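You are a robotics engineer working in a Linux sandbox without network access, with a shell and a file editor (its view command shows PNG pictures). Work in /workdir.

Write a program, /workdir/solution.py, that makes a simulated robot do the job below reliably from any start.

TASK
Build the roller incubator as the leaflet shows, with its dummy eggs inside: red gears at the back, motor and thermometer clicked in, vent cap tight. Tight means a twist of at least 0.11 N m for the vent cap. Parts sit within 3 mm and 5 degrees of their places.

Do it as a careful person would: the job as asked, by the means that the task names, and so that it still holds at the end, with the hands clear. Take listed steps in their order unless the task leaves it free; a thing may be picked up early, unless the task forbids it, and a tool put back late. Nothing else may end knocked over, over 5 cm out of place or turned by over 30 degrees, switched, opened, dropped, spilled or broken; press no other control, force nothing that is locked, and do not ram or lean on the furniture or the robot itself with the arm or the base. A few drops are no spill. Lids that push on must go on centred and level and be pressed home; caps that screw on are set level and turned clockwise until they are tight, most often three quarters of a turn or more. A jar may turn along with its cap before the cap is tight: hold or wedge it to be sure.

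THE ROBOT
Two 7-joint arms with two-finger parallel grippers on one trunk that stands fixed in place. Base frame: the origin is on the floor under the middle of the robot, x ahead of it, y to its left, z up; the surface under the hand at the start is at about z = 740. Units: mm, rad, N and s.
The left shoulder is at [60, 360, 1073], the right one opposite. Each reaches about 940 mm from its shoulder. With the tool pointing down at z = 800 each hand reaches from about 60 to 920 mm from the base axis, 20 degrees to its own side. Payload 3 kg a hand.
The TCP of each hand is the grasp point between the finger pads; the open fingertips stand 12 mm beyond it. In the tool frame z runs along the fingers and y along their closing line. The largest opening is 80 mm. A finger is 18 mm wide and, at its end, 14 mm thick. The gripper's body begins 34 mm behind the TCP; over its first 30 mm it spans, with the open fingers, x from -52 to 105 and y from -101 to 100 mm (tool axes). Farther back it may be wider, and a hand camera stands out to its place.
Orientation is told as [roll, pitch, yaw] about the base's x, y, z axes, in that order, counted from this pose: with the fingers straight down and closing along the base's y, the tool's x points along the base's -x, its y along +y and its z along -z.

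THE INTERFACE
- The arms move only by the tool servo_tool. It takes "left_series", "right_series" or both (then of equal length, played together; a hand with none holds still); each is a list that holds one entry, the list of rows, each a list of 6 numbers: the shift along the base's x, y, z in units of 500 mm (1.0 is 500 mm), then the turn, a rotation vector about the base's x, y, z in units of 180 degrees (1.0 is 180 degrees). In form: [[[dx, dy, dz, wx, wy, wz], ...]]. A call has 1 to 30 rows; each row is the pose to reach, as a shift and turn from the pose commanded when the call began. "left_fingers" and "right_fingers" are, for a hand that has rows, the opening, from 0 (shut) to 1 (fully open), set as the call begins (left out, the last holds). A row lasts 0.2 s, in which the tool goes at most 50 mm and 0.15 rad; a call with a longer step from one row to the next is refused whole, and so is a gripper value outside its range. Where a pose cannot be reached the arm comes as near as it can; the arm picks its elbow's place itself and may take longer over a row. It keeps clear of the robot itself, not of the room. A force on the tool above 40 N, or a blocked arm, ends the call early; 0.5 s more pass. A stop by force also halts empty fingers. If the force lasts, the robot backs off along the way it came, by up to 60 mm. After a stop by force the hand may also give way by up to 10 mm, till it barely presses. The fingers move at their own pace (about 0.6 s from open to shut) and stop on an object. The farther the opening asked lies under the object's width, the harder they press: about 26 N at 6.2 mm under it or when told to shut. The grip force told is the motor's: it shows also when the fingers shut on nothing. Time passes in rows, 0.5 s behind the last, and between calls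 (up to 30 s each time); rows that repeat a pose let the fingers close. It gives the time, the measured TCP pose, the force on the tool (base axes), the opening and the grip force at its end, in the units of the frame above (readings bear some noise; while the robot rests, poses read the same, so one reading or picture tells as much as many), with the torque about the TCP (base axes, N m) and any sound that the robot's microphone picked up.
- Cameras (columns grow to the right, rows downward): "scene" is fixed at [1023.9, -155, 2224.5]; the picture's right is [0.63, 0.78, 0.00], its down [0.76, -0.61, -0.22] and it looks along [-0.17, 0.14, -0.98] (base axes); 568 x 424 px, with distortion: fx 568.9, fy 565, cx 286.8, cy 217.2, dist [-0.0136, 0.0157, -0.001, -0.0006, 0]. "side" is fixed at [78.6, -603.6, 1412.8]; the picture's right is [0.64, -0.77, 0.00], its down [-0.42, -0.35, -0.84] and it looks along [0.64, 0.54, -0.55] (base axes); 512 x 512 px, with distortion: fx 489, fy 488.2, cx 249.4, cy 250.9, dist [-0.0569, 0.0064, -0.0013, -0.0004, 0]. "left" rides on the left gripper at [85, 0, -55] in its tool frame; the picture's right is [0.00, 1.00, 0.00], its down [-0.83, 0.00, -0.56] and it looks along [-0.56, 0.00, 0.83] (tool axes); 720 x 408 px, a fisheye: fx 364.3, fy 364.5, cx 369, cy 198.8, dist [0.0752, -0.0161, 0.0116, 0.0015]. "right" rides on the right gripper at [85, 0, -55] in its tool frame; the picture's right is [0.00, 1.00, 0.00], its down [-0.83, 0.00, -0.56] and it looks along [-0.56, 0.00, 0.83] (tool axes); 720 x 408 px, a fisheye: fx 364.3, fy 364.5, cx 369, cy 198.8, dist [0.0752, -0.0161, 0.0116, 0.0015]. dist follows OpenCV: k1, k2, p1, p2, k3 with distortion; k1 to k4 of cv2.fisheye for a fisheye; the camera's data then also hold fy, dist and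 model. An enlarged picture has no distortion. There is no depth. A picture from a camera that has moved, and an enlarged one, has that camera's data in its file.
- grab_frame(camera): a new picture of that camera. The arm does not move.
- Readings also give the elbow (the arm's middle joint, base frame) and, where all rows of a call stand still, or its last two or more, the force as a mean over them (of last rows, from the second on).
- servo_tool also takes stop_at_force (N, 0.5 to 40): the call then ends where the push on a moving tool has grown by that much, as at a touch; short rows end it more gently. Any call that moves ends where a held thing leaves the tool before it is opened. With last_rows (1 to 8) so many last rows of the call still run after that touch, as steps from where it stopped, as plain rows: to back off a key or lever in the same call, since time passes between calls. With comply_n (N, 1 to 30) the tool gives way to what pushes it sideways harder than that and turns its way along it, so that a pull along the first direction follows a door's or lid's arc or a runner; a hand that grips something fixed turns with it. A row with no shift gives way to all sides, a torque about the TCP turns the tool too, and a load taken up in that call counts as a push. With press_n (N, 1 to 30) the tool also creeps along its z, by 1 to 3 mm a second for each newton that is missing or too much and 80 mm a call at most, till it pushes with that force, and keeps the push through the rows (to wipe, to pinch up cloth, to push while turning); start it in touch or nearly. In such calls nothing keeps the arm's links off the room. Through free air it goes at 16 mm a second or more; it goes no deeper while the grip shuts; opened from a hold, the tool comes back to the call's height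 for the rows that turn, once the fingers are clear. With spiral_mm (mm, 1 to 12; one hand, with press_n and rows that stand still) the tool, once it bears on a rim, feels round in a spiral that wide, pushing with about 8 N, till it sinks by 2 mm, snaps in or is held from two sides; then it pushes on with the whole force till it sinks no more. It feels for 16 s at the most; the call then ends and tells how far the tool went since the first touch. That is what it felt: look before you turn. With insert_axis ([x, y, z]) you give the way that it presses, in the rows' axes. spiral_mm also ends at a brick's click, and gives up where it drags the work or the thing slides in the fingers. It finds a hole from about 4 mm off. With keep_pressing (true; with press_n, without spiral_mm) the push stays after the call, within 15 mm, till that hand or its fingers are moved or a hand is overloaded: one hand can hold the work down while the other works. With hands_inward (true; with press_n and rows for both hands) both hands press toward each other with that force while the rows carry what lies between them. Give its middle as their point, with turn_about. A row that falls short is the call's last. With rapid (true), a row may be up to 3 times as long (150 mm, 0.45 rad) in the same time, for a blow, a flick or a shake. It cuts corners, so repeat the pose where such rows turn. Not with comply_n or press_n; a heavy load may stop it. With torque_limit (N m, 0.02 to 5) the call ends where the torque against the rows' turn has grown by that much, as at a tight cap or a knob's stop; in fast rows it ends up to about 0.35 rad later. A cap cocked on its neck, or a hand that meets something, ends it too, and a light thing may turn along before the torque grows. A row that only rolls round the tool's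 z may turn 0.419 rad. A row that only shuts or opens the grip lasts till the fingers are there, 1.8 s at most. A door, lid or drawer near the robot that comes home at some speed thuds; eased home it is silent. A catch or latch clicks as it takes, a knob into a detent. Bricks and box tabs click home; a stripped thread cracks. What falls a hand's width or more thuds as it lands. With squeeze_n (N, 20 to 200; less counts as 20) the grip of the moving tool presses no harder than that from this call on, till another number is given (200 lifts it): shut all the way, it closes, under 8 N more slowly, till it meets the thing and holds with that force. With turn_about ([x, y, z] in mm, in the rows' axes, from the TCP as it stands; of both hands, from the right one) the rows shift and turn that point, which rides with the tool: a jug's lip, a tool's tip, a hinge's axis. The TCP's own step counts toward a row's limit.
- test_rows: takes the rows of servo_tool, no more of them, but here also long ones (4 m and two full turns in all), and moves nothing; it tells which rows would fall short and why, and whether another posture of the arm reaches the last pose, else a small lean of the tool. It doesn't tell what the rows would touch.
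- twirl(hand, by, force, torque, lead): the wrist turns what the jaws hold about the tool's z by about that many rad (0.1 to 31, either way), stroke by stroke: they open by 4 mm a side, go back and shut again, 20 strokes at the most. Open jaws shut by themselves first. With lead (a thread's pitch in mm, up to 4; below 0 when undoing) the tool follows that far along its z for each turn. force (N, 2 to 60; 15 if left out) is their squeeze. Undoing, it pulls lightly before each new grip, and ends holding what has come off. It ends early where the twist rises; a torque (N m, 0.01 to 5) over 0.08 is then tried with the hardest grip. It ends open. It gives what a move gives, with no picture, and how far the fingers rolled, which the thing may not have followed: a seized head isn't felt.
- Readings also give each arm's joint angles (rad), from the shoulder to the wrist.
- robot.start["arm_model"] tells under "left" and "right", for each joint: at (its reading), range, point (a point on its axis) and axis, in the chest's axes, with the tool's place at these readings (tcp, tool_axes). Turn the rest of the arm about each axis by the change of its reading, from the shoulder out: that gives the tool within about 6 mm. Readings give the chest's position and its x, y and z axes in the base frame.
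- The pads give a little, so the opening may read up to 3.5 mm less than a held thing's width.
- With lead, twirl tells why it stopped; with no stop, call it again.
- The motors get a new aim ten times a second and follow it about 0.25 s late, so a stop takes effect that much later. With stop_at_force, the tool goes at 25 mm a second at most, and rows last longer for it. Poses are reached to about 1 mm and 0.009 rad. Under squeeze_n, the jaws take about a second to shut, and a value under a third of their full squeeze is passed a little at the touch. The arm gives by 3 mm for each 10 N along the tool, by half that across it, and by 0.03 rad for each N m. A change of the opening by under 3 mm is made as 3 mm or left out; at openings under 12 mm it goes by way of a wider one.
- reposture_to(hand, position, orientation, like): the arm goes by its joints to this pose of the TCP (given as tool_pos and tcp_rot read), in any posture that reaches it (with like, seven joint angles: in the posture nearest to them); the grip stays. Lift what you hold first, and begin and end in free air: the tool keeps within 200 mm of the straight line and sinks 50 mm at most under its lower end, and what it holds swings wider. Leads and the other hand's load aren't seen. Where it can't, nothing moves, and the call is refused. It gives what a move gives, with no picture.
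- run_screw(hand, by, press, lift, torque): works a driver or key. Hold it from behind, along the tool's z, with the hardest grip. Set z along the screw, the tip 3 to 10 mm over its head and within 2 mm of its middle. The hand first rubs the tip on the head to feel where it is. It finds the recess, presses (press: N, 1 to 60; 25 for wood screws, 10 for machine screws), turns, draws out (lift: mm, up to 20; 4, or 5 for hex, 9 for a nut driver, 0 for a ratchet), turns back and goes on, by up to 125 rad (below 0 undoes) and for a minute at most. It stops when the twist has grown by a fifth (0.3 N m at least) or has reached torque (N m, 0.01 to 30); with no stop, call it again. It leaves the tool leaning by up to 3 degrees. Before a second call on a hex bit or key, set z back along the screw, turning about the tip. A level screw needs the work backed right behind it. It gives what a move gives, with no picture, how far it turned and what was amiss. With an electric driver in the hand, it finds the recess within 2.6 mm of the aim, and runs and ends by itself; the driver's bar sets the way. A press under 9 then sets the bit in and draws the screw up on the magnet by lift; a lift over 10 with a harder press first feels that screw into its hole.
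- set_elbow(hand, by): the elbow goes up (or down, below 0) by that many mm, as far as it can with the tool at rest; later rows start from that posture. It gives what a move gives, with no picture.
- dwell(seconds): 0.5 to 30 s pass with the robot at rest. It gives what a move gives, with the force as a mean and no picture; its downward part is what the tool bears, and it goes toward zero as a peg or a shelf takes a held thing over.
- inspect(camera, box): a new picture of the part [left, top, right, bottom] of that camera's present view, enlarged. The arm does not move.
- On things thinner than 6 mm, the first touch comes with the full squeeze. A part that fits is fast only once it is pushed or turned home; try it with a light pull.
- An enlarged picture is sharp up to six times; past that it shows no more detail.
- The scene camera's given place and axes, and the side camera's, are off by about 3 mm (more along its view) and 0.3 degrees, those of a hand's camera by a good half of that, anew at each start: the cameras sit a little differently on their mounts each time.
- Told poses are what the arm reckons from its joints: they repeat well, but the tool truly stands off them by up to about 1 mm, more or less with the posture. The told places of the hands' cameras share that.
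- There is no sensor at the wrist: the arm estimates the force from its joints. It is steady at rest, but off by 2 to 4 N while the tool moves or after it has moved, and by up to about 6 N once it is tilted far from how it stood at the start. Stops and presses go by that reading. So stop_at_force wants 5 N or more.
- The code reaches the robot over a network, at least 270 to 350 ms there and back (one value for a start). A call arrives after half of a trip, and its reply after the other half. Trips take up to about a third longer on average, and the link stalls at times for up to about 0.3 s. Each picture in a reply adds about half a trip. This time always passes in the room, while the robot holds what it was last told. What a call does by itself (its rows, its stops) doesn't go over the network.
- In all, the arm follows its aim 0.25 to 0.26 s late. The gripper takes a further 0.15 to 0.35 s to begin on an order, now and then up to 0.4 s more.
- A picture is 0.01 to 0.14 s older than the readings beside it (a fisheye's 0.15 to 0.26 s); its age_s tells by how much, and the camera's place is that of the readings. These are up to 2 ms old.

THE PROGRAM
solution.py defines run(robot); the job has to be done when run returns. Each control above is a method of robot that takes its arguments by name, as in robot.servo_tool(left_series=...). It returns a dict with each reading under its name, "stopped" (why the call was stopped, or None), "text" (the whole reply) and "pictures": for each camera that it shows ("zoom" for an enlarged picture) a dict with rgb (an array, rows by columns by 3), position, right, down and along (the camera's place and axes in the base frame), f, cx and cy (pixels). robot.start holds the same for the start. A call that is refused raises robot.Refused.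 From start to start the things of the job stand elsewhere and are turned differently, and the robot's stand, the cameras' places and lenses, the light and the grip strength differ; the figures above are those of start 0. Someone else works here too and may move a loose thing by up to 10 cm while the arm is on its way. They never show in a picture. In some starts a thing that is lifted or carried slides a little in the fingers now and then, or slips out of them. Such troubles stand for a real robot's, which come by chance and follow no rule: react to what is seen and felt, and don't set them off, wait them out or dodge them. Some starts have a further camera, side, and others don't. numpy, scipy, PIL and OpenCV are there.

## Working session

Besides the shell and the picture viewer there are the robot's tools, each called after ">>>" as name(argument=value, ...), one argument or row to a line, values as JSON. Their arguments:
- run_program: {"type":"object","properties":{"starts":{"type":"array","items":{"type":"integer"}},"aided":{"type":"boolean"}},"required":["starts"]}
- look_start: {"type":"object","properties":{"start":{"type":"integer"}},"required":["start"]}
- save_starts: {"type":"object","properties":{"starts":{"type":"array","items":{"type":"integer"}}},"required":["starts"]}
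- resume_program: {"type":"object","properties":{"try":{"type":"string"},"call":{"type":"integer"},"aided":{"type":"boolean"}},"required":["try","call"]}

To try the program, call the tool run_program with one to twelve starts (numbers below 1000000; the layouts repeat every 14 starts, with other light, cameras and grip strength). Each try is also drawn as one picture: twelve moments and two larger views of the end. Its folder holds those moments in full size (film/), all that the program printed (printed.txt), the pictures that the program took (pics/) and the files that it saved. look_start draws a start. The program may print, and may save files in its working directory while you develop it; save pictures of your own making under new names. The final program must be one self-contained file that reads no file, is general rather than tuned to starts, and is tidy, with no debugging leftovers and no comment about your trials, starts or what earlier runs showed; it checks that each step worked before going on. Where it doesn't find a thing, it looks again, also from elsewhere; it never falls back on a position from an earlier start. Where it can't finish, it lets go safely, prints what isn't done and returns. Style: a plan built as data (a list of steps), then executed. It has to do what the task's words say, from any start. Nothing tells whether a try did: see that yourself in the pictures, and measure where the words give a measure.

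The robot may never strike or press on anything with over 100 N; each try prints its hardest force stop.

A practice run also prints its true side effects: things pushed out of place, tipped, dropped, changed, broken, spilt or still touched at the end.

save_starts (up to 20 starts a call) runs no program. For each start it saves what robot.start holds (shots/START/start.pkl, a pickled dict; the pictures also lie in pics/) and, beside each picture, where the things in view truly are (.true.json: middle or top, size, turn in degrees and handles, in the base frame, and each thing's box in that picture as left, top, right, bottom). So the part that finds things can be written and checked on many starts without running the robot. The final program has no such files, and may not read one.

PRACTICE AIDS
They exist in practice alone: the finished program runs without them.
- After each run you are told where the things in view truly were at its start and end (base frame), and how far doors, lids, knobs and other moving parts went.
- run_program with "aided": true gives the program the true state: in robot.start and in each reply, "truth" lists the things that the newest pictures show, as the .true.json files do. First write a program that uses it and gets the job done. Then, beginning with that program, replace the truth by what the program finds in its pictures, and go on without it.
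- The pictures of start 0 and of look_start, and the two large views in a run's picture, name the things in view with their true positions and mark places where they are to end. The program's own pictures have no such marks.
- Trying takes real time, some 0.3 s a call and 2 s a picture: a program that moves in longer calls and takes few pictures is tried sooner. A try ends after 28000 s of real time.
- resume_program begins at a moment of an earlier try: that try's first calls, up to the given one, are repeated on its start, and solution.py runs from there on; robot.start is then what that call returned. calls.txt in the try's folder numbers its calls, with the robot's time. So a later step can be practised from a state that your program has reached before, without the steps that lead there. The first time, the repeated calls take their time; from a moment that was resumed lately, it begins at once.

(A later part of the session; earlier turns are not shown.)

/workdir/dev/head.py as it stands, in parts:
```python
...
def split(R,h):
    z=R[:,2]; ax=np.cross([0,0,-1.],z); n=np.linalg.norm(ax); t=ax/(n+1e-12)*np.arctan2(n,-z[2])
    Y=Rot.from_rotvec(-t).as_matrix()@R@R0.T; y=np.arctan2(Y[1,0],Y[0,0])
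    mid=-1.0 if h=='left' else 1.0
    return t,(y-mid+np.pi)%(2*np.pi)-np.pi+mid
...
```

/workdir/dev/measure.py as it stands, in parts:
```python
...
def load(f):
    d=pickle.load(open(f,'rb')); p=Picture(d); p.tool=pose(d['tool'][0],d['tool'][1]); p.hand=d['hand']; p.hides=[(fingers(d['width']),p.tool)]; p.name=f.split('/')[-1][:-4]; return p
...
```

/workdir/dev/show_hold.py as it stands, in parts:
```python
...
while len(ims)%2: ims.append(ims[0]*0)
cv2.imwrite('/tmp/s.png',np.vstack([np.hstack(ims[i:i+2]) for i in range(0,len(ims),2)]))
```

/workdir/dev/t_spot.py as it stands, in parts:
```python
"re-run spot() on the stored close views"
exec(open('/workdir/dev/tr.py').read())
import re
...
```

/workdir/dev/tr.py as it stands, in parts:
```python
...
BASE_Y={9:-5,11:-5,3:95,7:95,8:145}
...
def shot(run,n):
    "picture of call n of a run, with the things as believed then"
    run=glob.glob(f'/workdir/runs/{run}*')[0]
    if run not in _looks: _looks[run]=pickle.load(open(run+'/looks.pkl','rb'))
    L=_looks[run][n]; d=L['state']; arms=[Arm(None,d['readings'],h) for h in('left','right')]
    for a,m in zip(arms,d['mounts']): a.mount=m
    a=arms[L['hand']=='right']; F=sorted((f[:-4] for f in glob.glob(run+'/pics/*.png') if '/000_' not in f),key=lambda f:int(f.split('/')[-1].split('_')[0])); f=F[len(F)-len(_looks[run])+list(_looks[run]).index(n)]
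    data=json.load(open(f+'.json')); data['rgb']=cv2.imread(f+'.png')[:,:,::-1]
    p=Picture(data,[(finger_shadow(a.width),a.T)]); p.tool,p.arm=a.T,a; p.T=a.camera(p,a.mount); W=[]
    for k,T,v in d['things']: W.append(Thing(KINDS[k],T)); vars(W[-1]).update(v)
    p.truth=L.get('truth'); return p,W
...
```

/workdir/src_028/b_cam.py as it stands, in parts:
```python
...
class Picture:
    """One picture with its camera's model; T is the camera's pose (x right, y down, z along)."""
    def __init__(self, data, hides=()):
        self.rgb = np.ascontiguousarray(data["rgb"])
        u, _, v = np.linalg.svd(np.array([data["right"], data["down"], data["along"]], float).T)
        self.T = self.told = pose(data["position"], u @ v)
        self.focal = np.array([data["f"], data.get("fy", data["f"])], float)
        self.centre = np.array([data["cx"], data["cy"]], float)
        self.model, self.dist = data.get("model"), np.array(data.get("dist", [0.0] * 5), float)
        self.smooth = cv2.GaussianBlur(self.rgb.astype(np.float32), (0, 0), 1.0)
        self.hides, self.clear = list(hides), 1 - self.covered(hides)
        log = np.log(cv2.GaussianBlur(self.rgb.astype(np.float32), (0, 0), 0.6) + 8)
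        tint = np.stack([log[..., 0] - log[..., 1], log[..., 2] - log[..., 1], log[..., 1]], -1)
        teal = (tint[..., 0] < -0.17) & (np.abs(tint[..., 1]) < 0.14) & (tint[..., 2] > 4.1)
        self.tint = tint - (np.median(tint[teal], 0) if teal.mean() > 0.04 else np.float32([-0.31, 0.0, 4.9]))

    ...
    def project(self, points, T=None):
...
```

>>> run_program(
  starts=[300,301,302,303,304,305,306,307,308,309,310,311],
  aided=false,
)

```text
start 300: the program ran to its end; ended at 980 s after 408 calls; force stops 0; side effects: none; picture: runs/029_start300/film.png
truly, at the start (base frame, mm): water pan middle [629.0, 450.0, 750.0], turned -11.0 degrees; wick pot middle [680.0, -405.0, 763.0], turned -42.0 degrees; egg roller middle [837.0, -185.0, 764.0], turned -94.0 degrees; egg roller middle [834.0, -228.0, 764.0], turned -94.0 degrees; egg roller middle [831.0, -274.0, 764.0], turned -94.0 degrees; egg roller middle [828.0, -316.0, 764.0], turned -94.0 degrees; keeper bar middle [893.0, 177.0, 746.0], turned -59.0 degrees; keeper bar middle [620.0, -231.0, 746.0], turned 75.0 degrees; dummy egg middle [698.0, -205.0, 765.0], turned -92.0 degrees; dummy egg middle [696.0, -265.0, 765.0], turned -92.0 degrees; dummy egg middle [693.0, -325.0, 765.0], turned -92.0 degrees; incubator cover middle [933.0, 382.0, 797.0], turned -177.0 degrees; turning motor middle [771.0, -426.0, 757.0], turned 151.0 degrees; vent cap middle [678.0, 214.0, 747.0], turned 169.0 degrees; stem thermometer middle [722.0, 339.0, 760.0], turned -152.0 degrees; thermometer stand middle [683.0, 322.0, 756.0], turned -90.0 degrees
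truly, at the end (base frame, mm): water pan middle [756.0, 72.0, 790.0], turned -90.0 degrees; wick pot middle [718.0, -47.0, 803.0], turned -44.0 degrees; egg roller middle [764.0, 50.0, 818.0], turned -90.0 degrees; egg roller middle [764.0, 4.0, 818.0], turned -90.0 degrees; egg roller middle [764.0, 138.0, 818.0], turned 90.0 degrees; egg roller middle [764.0, 93.0, 818.0], turned -90.0 degrees; keeper bar middle [695.0, 71.0, 831.0], turned -90.0 degrees; keeper bar middle [831.0, 71.0, 831.0], turned 90.0 degrees; dummy egg middle [732.0, 115.0, 839.0], turned -90.0 degrees; dummy egg middle [734.0, 27.0, 839.0], turned -91.0 degrees; dummy egg middle [787.0, 71.0, 840.0], turned 88.0 degrees; incubator cover middle [763.0, 44.0, 837.0], turned -90.0 degrees; turning motor middle [808.0, -47.0, 804.0], turned -90.0 degrees; vent cap middle [763.0, 136.0, 878.0], turned -175.0 degrees; stem thermometer middle [763.0, -48.0, 871.0], turned 77.0 degrees; thermometer stand middle [683.0, 322.0, 756.0], turned -90.0 degrees
The incubator is built.

start 301: the program ran to its end; ended at 914 s after 361 calls; force stops 0; side effects: none; picture: runs/029_start301/film.png
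truly, at the start (base frame, mm): water pan middle [695.0, 492.0, 750.0], turned -59.0 degrees; wick pot middle [645.0, -301.0, 763.0], turned -157.0 degrees; egg roller middle [847.0, -139.0, 764.0], turned -95.0 degrees; egg roller middle [843.0, -183.0, 764.0], turned -95.0 degrees; egg roller middle [839.0, -228.0, 764.0], turned -95.0 degrees; egg roller middle [835.0, -271.0, 764.0], turned -95.0 degrees; keeper bar middle [597.0, 371.0, 746.0], turned -91.0 degrees; keeper bar middle [607.0, -148.0, 746.0], turned -111.0 degrees; dummy egg middle [701.0, -99.0, 765.0], turned -94.0 degrees; dummy egg middle [697.0, -159.0, 765.0], turned -94.0 degrees; dummy egg middle [692.0, -218.0, 765.0], turned -94.0 degrees; incubator cover middle [930.0, 507.0, 797.0], turned 22.0 degrees; turning motor middle [662.0, -382.0, 757.0], turned -135.0 degrees; vent cap middle [614.0, 128.0, 747.0], turned 20.0 degrees; stem thermometer middle [766.0, 348.0, 760.0], turned 89.0 degrees; thermometer stand middle [683.0, 372.0, 756.0], turned -90.0 degrees
truly, at the end (base frame, mm): water pan middle [755.0, 121.0, 790.0], turned -90.0 degrees; wick pot middle [719.0, 3.0, 803.0], turned -161.0 degrees; egg roller middle [764.0, 100.0, 818.0], turned -90.0 degrees; egg roller middle [764.0, 54.0, 818.0], turned -90.0 degrees; egg roller middle [764.0, 188.0, 818.0], turned 90.0 degrees; egg roller middle [764.0, 143.0, 818.0], turned -90.0 degrees; keeper bar middle [831.0, 121.0, 831.0], turned -90.0 degrees; keeper bar middle [695.0, 122.0, 831.0], turned -90.0 degrees; dummy egg middle [733.0, 77.0, 839.0], turned -90.0 degrees; dummy egg middle [788.0, 121.0, 840.0], turned -91.0 degrees; dummy egg middle [732.0, 165.0, 839.0], turned 90.0 degrees; incubator cover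 middle [762.0, 96.0, 837.0], turned -90.0 degrees; turning motor middle [808.0, 3.0, 804.0], turned -90.0 degrees; vent cap middle [763.0, 188.0, 878.0], turned 21.0 degrees; stem thermometer middle [762.0, 4.0, 870.0], turned -152.0 degrees; thermometer stand middle [683.0, 372.0, 756.0], turned -90.0 degrees
The incubator is built.

start 302: the program ran to its end; ended at 1144 s after 465 calls; force stops 0; side effects: none; picture: runs/029_start302/film.png
truly, at the start (base frame, mm): water pan middle [709.0, 533.0, 750.0], turned 180.0 degrees; wick pot middle [733.0, -329.0, 763.0], turned 43.0 degrees; egg roller middle [849.0, -89.0, 764.0], turned -99.0 degrees; egg roller middle [843.0, -133.0, 764.0], turned -99.0 degrees; egg roller middle [836.0, -178.0, 764.0], turned -99.0 degrees; egg roller middle [830.0, -220.0, 764.0], turned -99.0 degrees; keeper bar middle [596.0, 195.0, 746.0], turned -83.0 degrees; keeper bar middle [637.0, 82.0, 746.0], turned 91.0 degrees; dummy egg middle [663.0, -91.0, 765.0], turned -87.0 degrees; dummy egg middle [667.0, -151.0, 765.0], turned -87.0 degrees; dummy egg middle [670.0, -211.0, 765.0], turned -87.0 degrees; incubator cover middle [915.0, 536.0, 797.0], turned -1.0 degrees; turning motor middle [860.0, -358.0, 757.0], turned 132.0 degrees; vent cap middle [740.0, 331.0, 747.0], turned -55.0 degrees; stem thermometer middle [635.0, 373.0, 760.0], turned -40.0 degrees; egg cradle middle [667.0, -151.0, 745.0], turned -87.0 degrees
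truly, at the end (base frame, mm): water pan middle [755.0, 172.0, 790.0], turned 90.0 degrees; wick pot middle [719.0, 53.0, 803.0], turned 99.0 degrees; egg roller middle [763.0, 238.0, 818.0], turned -90.0 degrees; egg roller middle [762.0, 104.0, 818.0], turned -90.0 degrees; egg roller middle [763.0, 192.0, 818.0], turned 90.0 degrees; egg roller middle [764.0, 150.0, 818.0], turned -90.0 degrees; keeper bar middle [695.0, 171.0, 831.0], turned 90.0 degrees; keeper bar middle [832.0, 170.0, 831.0], turned -90.0 degrees; dummy egg middle [788.0, 171.0, 840.0], turned -91.0 degrees; dummy egg middle [734.0, 215.0, 839.0], turned -90.0 degrees; dummy egg middle [733.0, 127.0, 839.0], turned 89.0 degrees; incubator cover middle [763.0, 146.0, 837.0], turned -90.0 degrees; turning motor middle [808.0, 53.0, 804.0], turned -90.0 degrees; vent cap middle [763.0, 238.0, 878.0], turned 10.0 degrees; stem thermometer middle [763.0, 54.0, 871.0], turned -55.0 degrees; thermometer stand middle [683.0, 422.0, 756.0], turned -90.0 degrees
Trying again, as the left arm was stopped: stopped in row 3 (left hand): the held thing left the tool; the commanded pose is now the measured one.
The incubator is built.

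start 303: the program ran to its end; ended at 865 s after 355 calls; force stops 0; side effects: none; picture: runs/029_start303/film.png
truly, at the start (base frame, mm): water pan middle [666.0, 369.0, 750.0], turned 67.0 degrees; wick pot middle [702.0, -491.0, 763.0], turned 100.0 degrees; egg roller middle [834.0, -228.0, 764.0], turned -74.0 degrees; egg roller middle [846.0, -270.0, 764.0], turned -74.0 degrees; egg roller middle [858.0, -314.0, 764.0], turned -74.0 degrees; egg roller middle [869.0, -355.0, 764.0], turned -74.0 degrees; keeper bar middle [588.0, 60.0, 746.0], turned 79.0 degrees; keeper bar middle [646.0, -229.0, 746.0], turned -88.0 degrees; dummy egg middle [703.0, -220.0, 765.0], turned -90.0 degrees; dummy egg middle [703.0, -280.0, 765.0], turned -90.0 degrees; dummy egg middle [703.0, -340.0, 765.0], turned -90.0 degrees; incubator cover middle [836.0, 384.0, 797.0], turned -91.0 degrees; turning motor middle [854.0, -473.0, 757.0], turned 158.0 degrees; vent cap middle [585.0, 238.0, 747.0], turned 72.0 degrees; stem thermometer middle [736.0, 250.0, 760.0], turned -27.0 degrees; egg cradle middle [703.0, -280.0, 745.0], turned -90.0 degrees
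truly, at the end (base frame, mm): water pan middle [755.0, 21.0, 790.0], turned 90.0 degrees; wick pot middle [718.0, -96.0, 803.0], turned 113.0 degrees; egg roller middle [764.0, 0.0, 818.0], turned -90.0 degrees; egg roller middle [764.0, -46.0, 818.0], turned -90.0 degrees; egg roller middle [763.0, 88.0, 818.0], turned 90.0 degrees; egg roller middle [762.0, 43.0, 818.0], turned -90.0 degrees; keeper bar middle [832.0, 20.0, 831.0], turned 90.0 degrees; keeper bar middle [695.0, 21.0, 831.0], turned -90.0 degrees; dummy egg middle [733.0, -23.0, 839.0], turned -91.0 degrees; dummy egg middle [733.0, 65.0, 839.0], turned -91.0 degrees; dummy egg middle [788.0, 21.0, 840.0], turned -91.0 degrees; incubator cover middle [763.0, -5.0, 837.0], turned -90.0 degrees; turning motor middle [808.0, -97.0, 804.0], turned -90.0 degrees; vent cap middle [763.0, 87.0, 878.0], turned 78.0 degrees; stem thermometer middle [762.0, -97.0, 871.0], turned -59.0 degrees; thermometer stand middle [682.0, 253.0, 756.0], turned -88.0 degrees
The incubator is built.

start 304: the program ran to its end; ended at 983 s after 400 calls; force stops 0; side effects: none; picture: runs/029_start304/film.png
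truly, at the start (base frame, mm): water pan middle [646.0, 499.0, 750.0], turned 138.0 degrees; wick pot middle [723.0, -485.0, 763.0], turned -45.0 degrees; egg roller middle [859.0, -155.0, 764.0], turned -103.0 degrees; egg roller middle [849.0, -198.0, 764.0], turned -103.0 degrees; egg roller middle [839.0, -242.0, 764.0], turned -103.0 degrees; egg roller middle [829.0, -284.0, 764.0], turned -103.0 degrees; keeper bar middle [617.0, 157.0, 746.0], turned -104.0 degrees; keeper bar middle [636.0, -66.0, 746.0], turned 126.0 degrees; dummy egg middle [667.0, -184.0, 765.0], turned -85.0 degrees; dummy egg middle [673.0, -244.0, 765.0], turned -85.0 degrees; dummy egg middle [679.0, -303.0, 765.0], turned -85.0 degrees; incubator cover middle [835.0, 379.0, 797.0], turned -82.0 degrees; turning motor middle [854.0, -387.0, 757.0], turned 132.0 degrees; vent cap middle [605.0, 277.0, 747.0], turned -122.0 degrees; stem thermometer middle [580.0, 356.0, 760.0], turned 171.0 degrees; egg cradle middle [673.0, -244.0, 745.0], turned -85.0 degrees
truly, at the end (base frame, mm): water pan middle [756.0, 71.0, 790.0], turned 90.0 degrees; wick pot middle [719.0, -47.0, 803.0], turned -32.0 degrees; egg roller middle [763.0, 138.0, 818.0], turned -90.0 degrees; egg roller middle [763.0, 50.0, 818.0], turned -90.0 degrees; egg roller middle [763.0, 93.0, 818.0], turned 90.0 degrees; egg roller middle [764.0, 4.0, 818.0], turned -90.0 degrees; keeper bar middle [831.0, 71.0, 831.0], turned -90.0 degrees; keeper bar middle [696.0, 70.0, 831.0], turned -90.0 degrees; dummy egg middle [732.0, 27.0, 839.0], turned -91.0 degrees; dummy egg middle [788.0, 71.0, 840.0], turned 89.0 degrees; dummy egg middle [732.0, 115.0, 839.0], turned 90.0 degrees; incubator cover middle [763.0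, 45.0, 837.0], turned -90.0 degrees; turning motor middle [808.0, -47.0, 804.0], turned -90.0 degrees; vent cap middle [762.0, 137.0, 878.0], turned -120.0 degrees; stem thermometer middle [763.0, -47.0, 871.0], turned 44.0 degrees; thermometer stand middle [683.0, 322.0, 756.0], turned -90.0 degrees
The incubator is built.

start 305: the program ran to its end; ended at 968 s after 403 calls; force stops 0; side effects: none; picture: runs/029_start305/film.png
truly, at the start (base frame, mm): water pan middle [649.0, 465.0, 750.0], turned 47.0 degrees; wick pot middle [917.0, -483.0, 763.0], turned -52.0 degrees; egg roller middle [836.0, -222.0, 764.0], turned -89.0 degrees; egg roller middle [837.0, -266.0, 764.0], turned -89.0 degrees; egg roller middle [838.0, -311.0, 764.0], turned -89.0 degrees; egg roller middle [839.0, -354.0, 764.0], turned -89.0 degrees; keeper bar middle [623.0, 32.0, 746.0], turned -107.0 degrees; keeper bar middle [577.0, -212.0, 746.0], turned 86.0 degrees; dummy egg middle [684.0, -219.0, 765.0], turned -105.0 degrees; dummy egg middle [668.0, -277.0, 765.0], turned -105.0 degrees; dummy egg middle [653.0, -335.0, 765.0], turned -105.0 degrees; incubator cover middle [834.0, 301.0, 797.0], turned -92.0 degrees; turning motor middle [807.0, -468.0, 757.0], turned -7.0 degrees; vent cap middle [690.0, 157.0, 747.0], turned 66.0 degrees; stem thermometer middle [579.0, 303.0, 760.0], turned 178.0 degrees; egg cradle middle [668.0, -277.0, 745.0], turned -105.0 degrees
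truly, at the end (base frame, mm): water pan middle [756.0, 21.0, 790.0], turned -90.0 degrees; wick pot middle [719.0, -97.0, 803.0], turned 66.0 degrees; egg roller middle [762.0, 0.0, 818.0], turned -90.0 degrees; egg roller middle [764.0, -46.0, 818.0], turned -90.0 degrees; egg roller middle [763.0, 88.0, 818.0], turned 90.0 degrees; egg roller middle [762.0, 43.0, 818.0], turned -90.0 degrees; keeper bar middle [831.0, 21.0, 831.0], turned 91.0 degrees; keeper bar middle [694.0, 22.0, 831.0], turned 90.0 degrees; dummy egg middle [733.0, -23.0, 839.0], turned -91.0 degrees; dummy egg middle [734.0, 65.0, 839.0], turned -89.0 degrees; dummy egg middle [786.0, 21.0, 840.0], turned 89.0 degrees; incubator cover middle [763.0, -5.0, 837.0], turned -90.0 degrees; turning motor middle [808.0, -97.0, 804.0], turned -90.0 degrees; vent cap middle [764.0, 87.0, 878.0], turned 97.0 degrees; stem thermometer middle [762.0, -97.0, 871.0], turned -9.0 degrees; egg cradle middle [668.0, -276.0, 745.0], turned -105.0 degrees
The incubator is built.

start 306: the program ran to its end; ended at 882 s after 390 calls; force stops 0; side effects: none; picture: runs/029_start306/film.png
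truly, at the start (base frame, mm): water pan middle [672.0, 513.0, 750.0], turned 38.0 degrees; wick pot middle [708.0, -460.0, 763.0], turned 63.0 degrees; egg roller middle [839.0, -169.0, 764.0], turned -83.0 degrees; egg roller middle [844.0, -212.0, 764.0], turned -83.0 degrees; egg roller middle [850.0, -257.0, 764.0], turned -83.0 degrees; egg roller middle [855.0, -300.0, 764.0], turned -83.0 degrees; keeper bar middle [614.0, 82.0, 746.0], turned -98.0 degrees; keeper bar middle [642.0, -105.0, 746.0], turned 89.0 degrees; dummy egg middle [712.0, -189.0, 765.0], turned -90.0 degrees; dummy egg middle [712.0, -249.0, 765.0], turned -90.0 degrees; dummy egg middle [712.0, -309.0, 765.0], turned -90.0 degrees; incubator cover middle [860.0, 375.0, 797.0], turned -91.0 degrees; turning motor middle [825.0, -509.0, 757.0], turned -152.0 degrees; vent cap middle [657.0, 204.0, 747.0], turned -70.0 degrees; stem thermometer middle [613.0, 419.0, 760.0], turned 78.0 degrees; thermometer stand middle [683.0, 322.0, 756.0], turned -90.0 degrees
truly, at the end (base frame, mm): water pan middle [756.0, 72.0, 790.0], turned -90.0 degrees; wick pot middle [719.0, -47.0, 803.0], turned 75.0 degrees; egg roller middle [764.0, 50.0, 818.0], turned -90.0 degrees; egg roller middle [764.0, 4.0, 818.0], turned -90.0 degrees; egg roller middle [764.0, 138.0, 818.0], turned 90.0 degrees; egg roller middle [764.0, 93.0, 818.0], turned -90.0 degrees; keeper bar middle [832.0, 71.0, 831.0], turned -90.0 degrees; keeper bar middle [696.0, 71.0, 831.0], turned 90.0 degrees; dummy egg middle [788.0, 71.0, 840.0], turned -91.0 degrees; dummy egg middle [733.0, 115.0, 839.0], turned -91.0 degrees; dummy egg middle [733.0, 27.0, 839.0], turned -90.0 degrees; incubator cover middle [764.0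, 46.0, 837.0], turned -90.0 degrees; turning motor middle [808.0, -47.0, 804.0], turned -90.0 degrees; vent cap middle [764.0, 138.0, 878.0], turned 179.0 degrees; stem thermometer middle [764.0, -46.0, 871.0], turned 41.0 degrees; thermometer stand middle [683.0, 322.0, 756.0], turned -90.0 degrees
The incubator is built.

start 307: the program ran to its end; ended at 1014 s after 426 calls; force stops 0; side effects: none; picture: runs/029_start307/film.png
truly, at the start (base frame, mm): water pan middle [675.0, 448.0, 750.0], turned -37.0 degrees; wick pot middle [853.0, -461.0, 763.0], turned -30.0 degrees; egg roller middle [831.0, -216.0, 764.0], turned -88.0 degrees; egg roller middle [833.0, -260.0, 764.0], turned -88.0 degrees; egg roller middle [835.0, -306.0, 764.0], turned -88.0 degrees; egg roller middle [836.0, -348.0, 764.0], turned -88.0 degrees; keeper bar middle [642.0, 148.0, 746.0], turned -99.0 degrees; keeper bar middle [600.0, -93.0, 746.0], turned -85.0 degrees; dummy egg middle [679.0, -174.0, 765.0], turned -89.0 degrees; dummy egg middle [680.0, -234.0, 765.0], turned -89.0 degrees; dummy egg middle [681.0, -294.0, 765.0], turned -89.0 degrees; incubator cover middle [895.0, 422.0, 797.0], turned -174.0 degrees; turning motor middle [724.0, -463.0, 757.0], turned -53.0 degrees; vent cap middle [596.0, 259.0, 747.0], turned 15.0 degrees; stem thermometer middle [594.0, 293.0, 760.0], turned -84.0 degrees; thermometer stand middle [683.0, 322.0, 756.0], turned -90.0 degrees
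truly, at the end (base frame, mm): water pan middle [756.0, 72.0, 790.0], turned -90.0 degrees; wick pot middle [718.0, -46.0, 803.0], turned 27.0 degrees; egg roller middle [763.0, 50.0, 818.0], turned -90.0 degrees; egg roller middle [763.0, 5.0, 818.0], turned -90.0 degrees; egg roller middle [763.0, 138.0, 818.0], turned 90.0 degrees; egg roller middle [764.0, 93.0, 818.0], turned -90.0 degrees; keeper bar middle [695.0, 72.0, 831.0], turned -90.0 degrees; keeper bar middle [831.0, 72.0, 831.0], turned 90.0 degrees; dummy egg middle [789.0, 71.0, 840.0], turned -90.0 degrees; dummy egg middle [731.0, 115.0, 840.0], turned 91.0 degrees; dummy egg middle [733.0, 27.0, 839.0], turned -90.0 degrees; incubator cover middle [763.0, 46.0, 837.0], turned -90.0 degrees; turning motor middle [808.0, -47.0, 804.0], turned -90.0 degrees; vent cap middle [763.0, 138.0, 878.0], turned 15.0 degrees; stem thermometer middle [762.0, -46.0, 871.0], turned 8.0 degrees; thermometer stand middle [683.0, 322.0, 756.0], turned -90.0 degrees
Trying again, as the left arm was stopped: stopped in row 4 (left hand): the held thing left the tool; the commanded pose is now the measured one.
Trying again, as the left arm was stopped: stopped in row 4 (left hand): the held thing left the tool; the commanded pose is now the measured one.
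The incubator is built.

start 308: the program ran to its end; ended at 969 s after 402 calls; force stops 0; side effects: none; picture: runs/029_start308/film.png
truly, at the start (base frame, mm): water pan middle [612.0, 380.0, 750.0], turned -91.0 degrees; wick pot middle [613.0, -357.0, 763.0], turned 40.0 degrees; egg roller middle [825.0, -163.0, 764.0], turned -85.0 degrees; egg roller middle [828.0, -207.0, 764.0], turned -85.0 degrees; egg roller middle [832.0, -252.0, 764.0], turned -85.0 degrees; egg roller middle [835.0, -294.0, 764.0], turned -85.0 degrees; keeper bar middle [618.0, 40.0, 746.0], turned -81.0 degrees; keeper bar middle [621.0, -165.0, 746.0], turned -98.0 degrees; dummy egg middle [692.0, -206.0, 765.0], turned -87.0 degrees; dummy egg middle [695.0, -266.0, 765.0], turned -87.0 degrees; dummy egg middle [699.0, -326.0, 765.0], turned -87.0 degrees; incubator cover middle [859.0, 351.0, 797.0], turned -86.0 degrees; turning motor middle [884.0, -411.0, 757.0], turned -173.0 degrees; vent cap middle [654.0, 238.0, 747.0], turned -164.0 degrees; stem thermometer middle [711.0, 378.0, 762.0], turned 144.0 degrees; thermometer stand middle [685.0, 358.0, 756.0], turned -99.0 degrees
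truly, at the end (base frame, mm): water pan middle [756.0, 71.0, 790.0], turned -90.0 degrees; wick pot middle [718.0, -46.0, 803.0], turned 36.0 degrees; egg roller middle [764.0, 50.0, 818.0], turned -90.0 degrees; egg roller middle [764.0, 4.0, 818.0], turned -90.0 degrees; egg roller middle [764.0, 138.0, 818.0], turned 90.0 degrees; egg roller middle [764.0, 93.0, 818.0], turned -90.0 degrees; keeper bar middle [694.0, 70.0, 831.0], turned -90.0 degrees; keeper bar middle [831.0, 71.0, 831.0], turned -90.0 degrees; dummy egg middle [733.0, 27.0, 839.0], turned -91.0 degrees; dummy egg middle [733.0, 115.0, 839.0], turned 90.0 degrees; dummy egg middle [788.0, 71.0, 840.0], turned 87.0 degrees; incubator cover middle [763.0, 46.0, 837.0], turned -90.0 degrees; turning motor middle [808.0, -47.0, 804.0], turned -90.0 degrees; vent cap middle [763.0, 138.0, 878.0], turned -142.0 degrees; stem thermometer middle [763.0, -46.0, 871.0], turned -170.0 degrees; thermometer stand middle [685.0, 358.0, 756.0], turned -99.0 degrees
Trying again, as the left arm was stopped: stopped in row 6 (left hand): the held thing left the tool; the commanded pose is now the measured one.
The incubator is built.

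start 309: the program ran to its end; ended at 1020 s after 425 calls; force stops 0; side effects: none; picture: runs/029_start309/film.png
truly, at the start (base frame, mm): water pan middle [613.0, 425.0, 750.0], turned -90.0 degrees; wick pot middle [695.0, -488.0, 763.0], turned 97.0 degrees; egg roller middle [832.0, -149.0, 764.0], turned -75.0 degrees; egg roller middle [843.0, -191.0, 764.0], turned -75.0 degrees; egg roller middle [855.0, -235.0, 764.0], turned -75.0 degrees; egg roller middle [866.0, -276.0, 764.0], turned -75.0 degrees; keeper bar middle [856.0, 306.0, 746.0], turned 1.0 degrees; keeper bar middle [623.0, -65.0, 746.0], turned -86.0 degrees; dummy egg middle [692.0, -153.0, 765.0], turned -88.0 degrees; dummy egg middle [694.0, -213.0, 765.0], turned -88.0 degrees; dummy egg middle [695.0, -273.0, 765.0], turned -88.0 degrees; incubator cover middle [790.0, 451.0, 797.0], turned -180.0 degrees; turning motor middle [722.0, -378.0, 757.0], turned 163.0 degrees; vent cap middle [910.0, 153.0, 747.0], turned -115.0 degrees; stem thermometer middle [585.0, 203.0, 756.0], turned -151.0 degrees; thermometer stand middle [643.0, 249.0, 756.0], turned -106.0 degrees
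truly, at the end (base frame, mm): water pan middle [755.0, 71.0, 790.0], turned -90.0 degrees; wick pot middle [718.0, -46.0, 803.0], turned 108.0 degrees; egg roller middle [764.0, 50.0, 818.0], turned -90.0 degrees; egg roller middle [762.0, 4.0, 818.0], turned -90.0 degrees; egg roller middle [764.0, 138.0, 818.0], turned 90.0 degrees; egg roller middle [764.0, 93.0, 818.0], turned -90.0 degrees; keeper bar middle [695.0, 71.0, 831.0], turned -90.0 degrees; keeper bar middle [831.0, 72.0, 831.0], turned 90.0 degrees; dummy egg middle [733.0, 27.0, 839.0], turned -92.0 degrees; dummy egg middle [733.0, 115.0, 839.0], turned -91.0 degrees; dummy egg middle [787.0, 71.0, 840.0], turned 91.0 degrees; incubator cover middle [762.0, 45.0, 837.0], turned -90.0 degrees; turning motor middle [808.0, -47.0, 804.0], turned -90.0 degrees; vent cap middle [763.0, 137.0, 878.0], turned -115.0 degrees; stem thermometer middle [762.0, -47.0, 871.0], turned -10.0 degrees; thermometer stand middle [643.0, 249.0, 756.0], turned -106.0 degrees
The incubator is built.

start 310: the program ran to its end; ended at 977 s after 399 calls; force stops 0; side effects: none; picture: runs/029_start310/film.png
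truly, at the start (base frame, mm): water pan middle [661.0, 509.0, 750.0], turned -172.0 degrees; wick pot middle [557.0, -79.0, 763.0], turned 43.0 degrees; egg roller middle [833.0, -155.0, 764.0], turned -77.0 degrees; egg roller middle [843.0, -198.0, 764.0], turned -77.0 degrees; egg roller middle [854.0, -242.0, 764.0], turned -77.0 degrees; egg roller middle [864.0, -284.0, 764.0], turned -77.0 degrees; keeper bar middle [620.0, 149.0, 746.0], turned -102.0 degrees; keeper bar middle [624.0, -34.0, 746.0], turned -98.0 degrees; dummy egg middle [695.0, -129.0, 765.0], turned -85.0 degrees; dummy egg middle [700.0, -189.0, 765.0], turned -85.0 degrees; dummy egg middle [705.0, -249.0, 765.0], turned -85.0 degrees; incubator cover middle [884.0, 418.0, 797.0], turned -20.0 degrees; turning motor middle [919.0, -384.0, 757.0], turned 150.0 degrees; vent cap middle [765.0, 251.0, 747.0], turned 177.0 degrees; stem thermometer middle [564.0, 337.0, 760.0], turned 168.0 degrees; thermometer stand middle [683.0, 322.0, 756.0], turned -90.0 degrees
truly, at the end (base frame, mm): water pan middle [756.0, 72.0, 790.0], turned 90.0 degrees; wick pot middle [718.0, -47.0, 803.0], turned 9.0 degrees; egg roller middle [763.0, 93.0, 818.0], turned -90.0 degrees; egg roller middle [764.0, 4.0, 818.0], turned -90.0 degrees; egg roller middle [764.0, 138.0, 818.0], turned 90.0 degrees; egg roller middle [764.0, 49.0, 818.0], turned -90.0 degrees; keeper bar middle [831.0, 71.0, 831.0], turned -90.0 degrees; keeper bar middle [696.0, 70.0, 831.0], turned 90.0 degrees; dummy egg middle [733.0, 27.0, 839.0], turned -90.0 degrees; dummy egg middle [734.0, 115.0, 839.0], turned -91.0 degrees; dummy egg middle [788.0, 71.0, 840.0], turned 88.0 degrees; incubator cover middle [763.0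, 44.0, 837.0], turned -90.0 degrees; turning motor middle [808.0, -47.0, 804.0], turned -90.0 degrees; vent cap middle [763.0, 136.0, 878.0], turned -122.0 degrees; stem thermometer middle [763.0, -48.0, 871.0], turned -17.0 degrees; thermometer stand middle [683.0, 322.0, 756.0], turned -90.0 degrees
The incubator is built.

start 311: the program ran to its end; ended at 1092 s after 448 calls; force stops 0; side effects: none; picture: runs/029_start311/film.png
truly, at the start (base frame, mm): water pan middle [737.0, 455.0, 750.0], turned -175.0 degrees; wick pot middle [755.0, -357.0, 763.0], turned -107.0 degrees; egg roller middle [832.0, -129.0, 764.0], turned -93.0 degrees; egg roller middle [830.0, -173.0, 764.0], turned -93.0 degrees; egg roller middle [828.0, -218.0, 764.0], turned -93.0 degrees; egg roller middle [827.0, -261.0, 764.0], turned -93.0 degrees; keeper bar middle [615.0, 186.0, 746.0], turned 92.0 degrees; keeper bar middle [620.0, -215.0, 746.0], turned -97.0 degrees; dummy egg middle [696.0, -134.0, 765.0], turned -87.0 degrees; dummy egg middle [700.0, -194.0, 765.0], turned -87.0 degrees; dummy egg middle [703.0, -254.0, 765.0], turned -87.0 degrees; incubator cover middle [950.0, 484.0, 797.0], turned 178.0 degrees; turning motor middle [943.0, -373.0, 757.0], turned 43.0 degrees; vent cap middle [751.0, 319.0, 747.0], turned -22.0 degrees; stem thermometer middle [626.0, 335.0, 760.0], turned -88.0 degrees; thermometer stand middle [683.0, 372.0, 756.0], turned -90.0 degrees
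truly, at the end (base frame, mm): water pan middle [756.0, 122.0, 790.0], turned 90.0 degrees; wick pot middle [718.0, 4.0, 803.0], turned -111.0 degrees; egg roller middle [763.0, 100.0, 818.0], turned -90.0 degrees; egg roller middle [764.0, 54.0, 818.0], turned -90.0 degrees; egg roller middle [764.0, 188.0, 818.0], turned 90.0 degrees; egg roller middle [762.0, 142.0, 818.0], turned -90.0 degrees; keeper bar middle [831.0, 121.0, 831.0], turned 90.0 degrees; keeper bar middle [694.0, 120.0, 831.0], turned -90.0 degrees; dummy egg middle [789.0, 121.0, 840.0], turned -90.0 degrees; dummy egg middle [735.0, 77.0, 839.0], turned -90.0 degrees; dummy egg middle [733.0, 165.0, 839.0], turned -91.0 degrees; incubator cover middle [763.0, 95.0, 837.0], turned -90.0 degrees; turning motor middle [808.0, 3.0, 804.0], turned -90.0 degrees; vent cap middle [763.0, 187.0, 878.0], turned 23.0 degrees; stem thermometer middle [762.0, 3.0, 871.0], turned 27.0 degrees; thermometer stand middle [683.0, 372.0, 756.0], turned -90.0 degrees
The incubator is built.
```

```bash
cd /workdir; cmp solution.py runs/029_start300/solution.py && echo "solution.py is the one that ran"; cp -r src src_029; cp solution.py solution_029.py; ls runs/029_start300 runs/029_start300/film; ls runs/029_start300/pics | tail -4; for s in $(seq 300 311); do echo -n "$s: "; tr '\n' ' ' < runs/029_start$s/printed.txt | cut -c1-120; echo; done; tail -8 runs/029_start300/calls.txt
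```

```text
solution.py is the one that ran
runs/029_start300:
calls.txt
film
film.png
pics
printed.txt
solution.py

runs/029_start300/film:
00_0s.png
01_24s.png
02_72s.png
03_127s.png
04_163s.png
05_213s.png
06_311s.png
07_396s.png
08_490s.png
09_609s.png
10_840s.png
11_980s.png
441_left.json
441_left.png
444_left.json
444_left.png
300: The incubator is built. 

301: The incubator is built. 

302: Trying again, as the left arm was stopped: stopped in row 3 (left hand): the held thing left the tool; the commanded pos

303: The incubator is built. 

304: The incubator is built. 

305: The incubator is built. 

306: The incubator is built. 

307: Trying again, as the left arm was stopped: stopped in row 4 (left hand): the held thing left the tool; the commanded pos

308: Trying again, as the left arm was stopped: stopped in row 6 (left hand): the held thing left the tool; the commanded pos

309: The incubator is built. 

310: The incubator is built. 

311: The incubator is built. 

401 928.1 s twirl
402 965.6 s twirl
403 966.9 s servo_tool
404 968.5 s servo_tool
405 970.0 s servo_tool
406 971.5 s servo_tool
407 976.9 s servo_tool
408 979.4 s servo_tool
```

View /workdir/runs/029_start307/film.png

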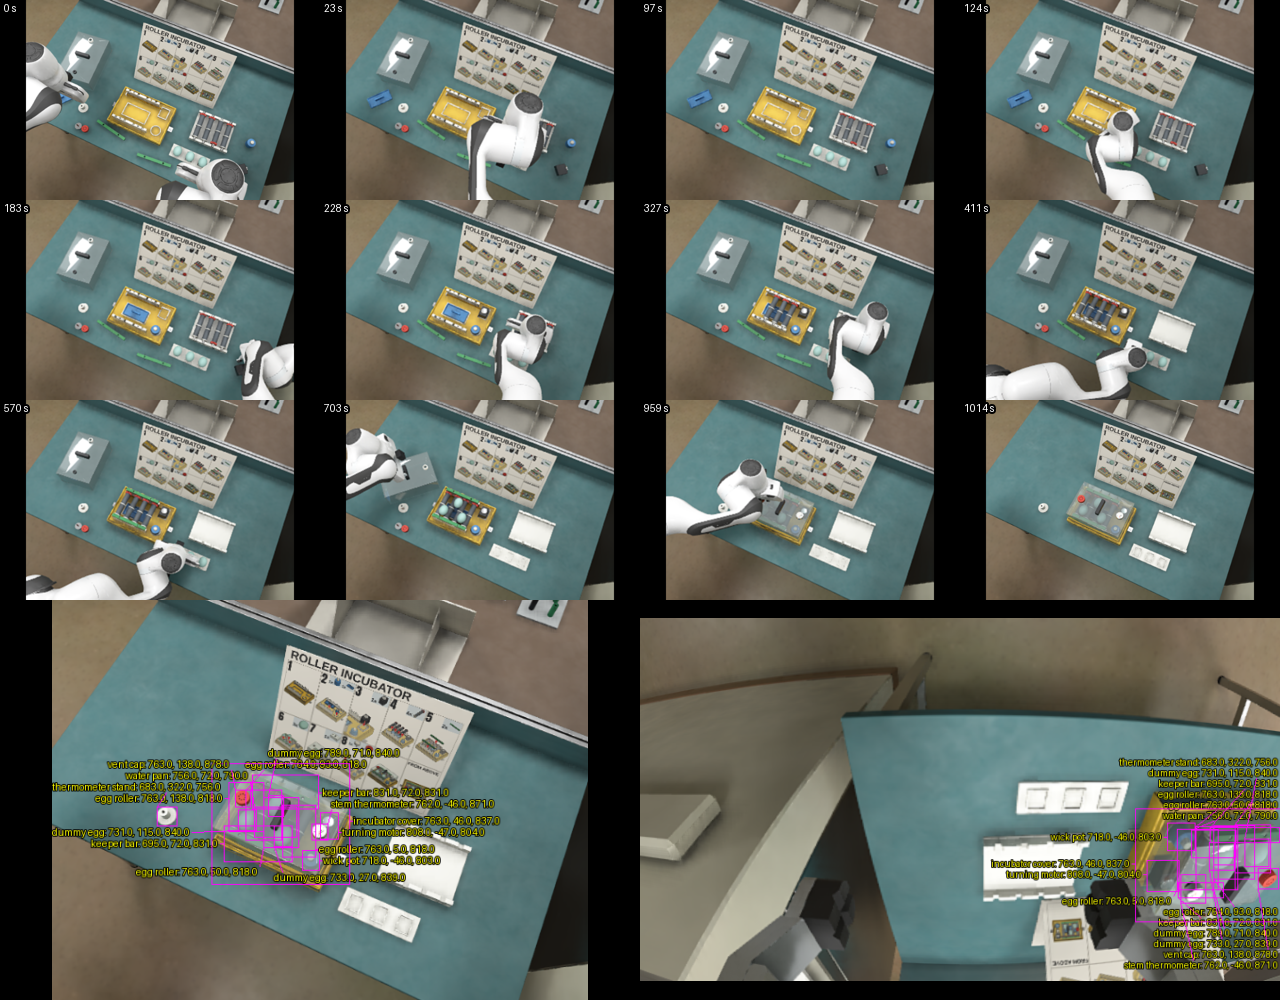

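```bash
cd /workdir; export OMP_NUM_THREADS=1 OPENBLAS_NUM_THREADS=1; cat > dev/gears.py <<'E'
"top views of the rollers before the cover goes on: back of the table is up"
exec(open('/workdir/dev/tr.py').read())
tiles=[]
for run in sorted(glob.glob(f'/workdir/runs/{sys.argv[1]}_*')):
    s=int(run.split('start')[1]); yb=BASE_Y.get(s%14,45); best=(-1,None)
    xs,ys=np.meshgrid(763+np.linspace(105,-105,230),yb+np.linspace(140,-140,306),indexing='ij'); P=np.stack([xs,ys,0*xs+828],-1)
    for f in sorted(glob.glob(run+'/pics/*.png')):
        if '/000_' in f: continue
        d=json.load(open(f[:-4]+'.json'))
        if np.hypot(d['position'][0]-763,d['position'][1]-yb)>260: continue
        d['rgb']=cv2.imread(f)[:,:,::-1]; p=Picture(d,[]); uv=p.project(P.reshape(-1,3)).reshape(230,306,2).astype(np.float32)
        im=cv2.remap(cv2.imread(f),uv[...,0],uv[...,1],cv2.INTER_LINEAR); h=cv2.cvtColor(im,cv2.COLOR_BGR2HSV)
        green=(h[...,0]>45)&(h[...,0]<80)&(h[...,1]>110); red=((h[...,0]<8)|(h[...,0]>172))&(h[...,1]>130)
        inside=((uv[...,0]>0)&(uv[...,0]<720)&(uv[...,1]>0)&(uv[...,1]<408))[30:200,20:220].mean()
        score=min(green[:80].sum(),green[150:].sum(),1200)*inside**6*min(red.sum(),900)
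        if score>=best[0]: best=(score,im)
    im=best[1].copy(); cv2.putText(im,str(s),(250,222),0,.7,(255,0,255),2); tiles.append(im)
tiles+=[0*tiles[0]]*(-len(tiles)%4)
cv2.imwrite('/tmp/s.png',np.vstack([np.hstack(tiles[i:i+4]) for i in range(0,len(tiles),4)]))
E
python3 dev/gears.py 029
```

```text
(no output)
```

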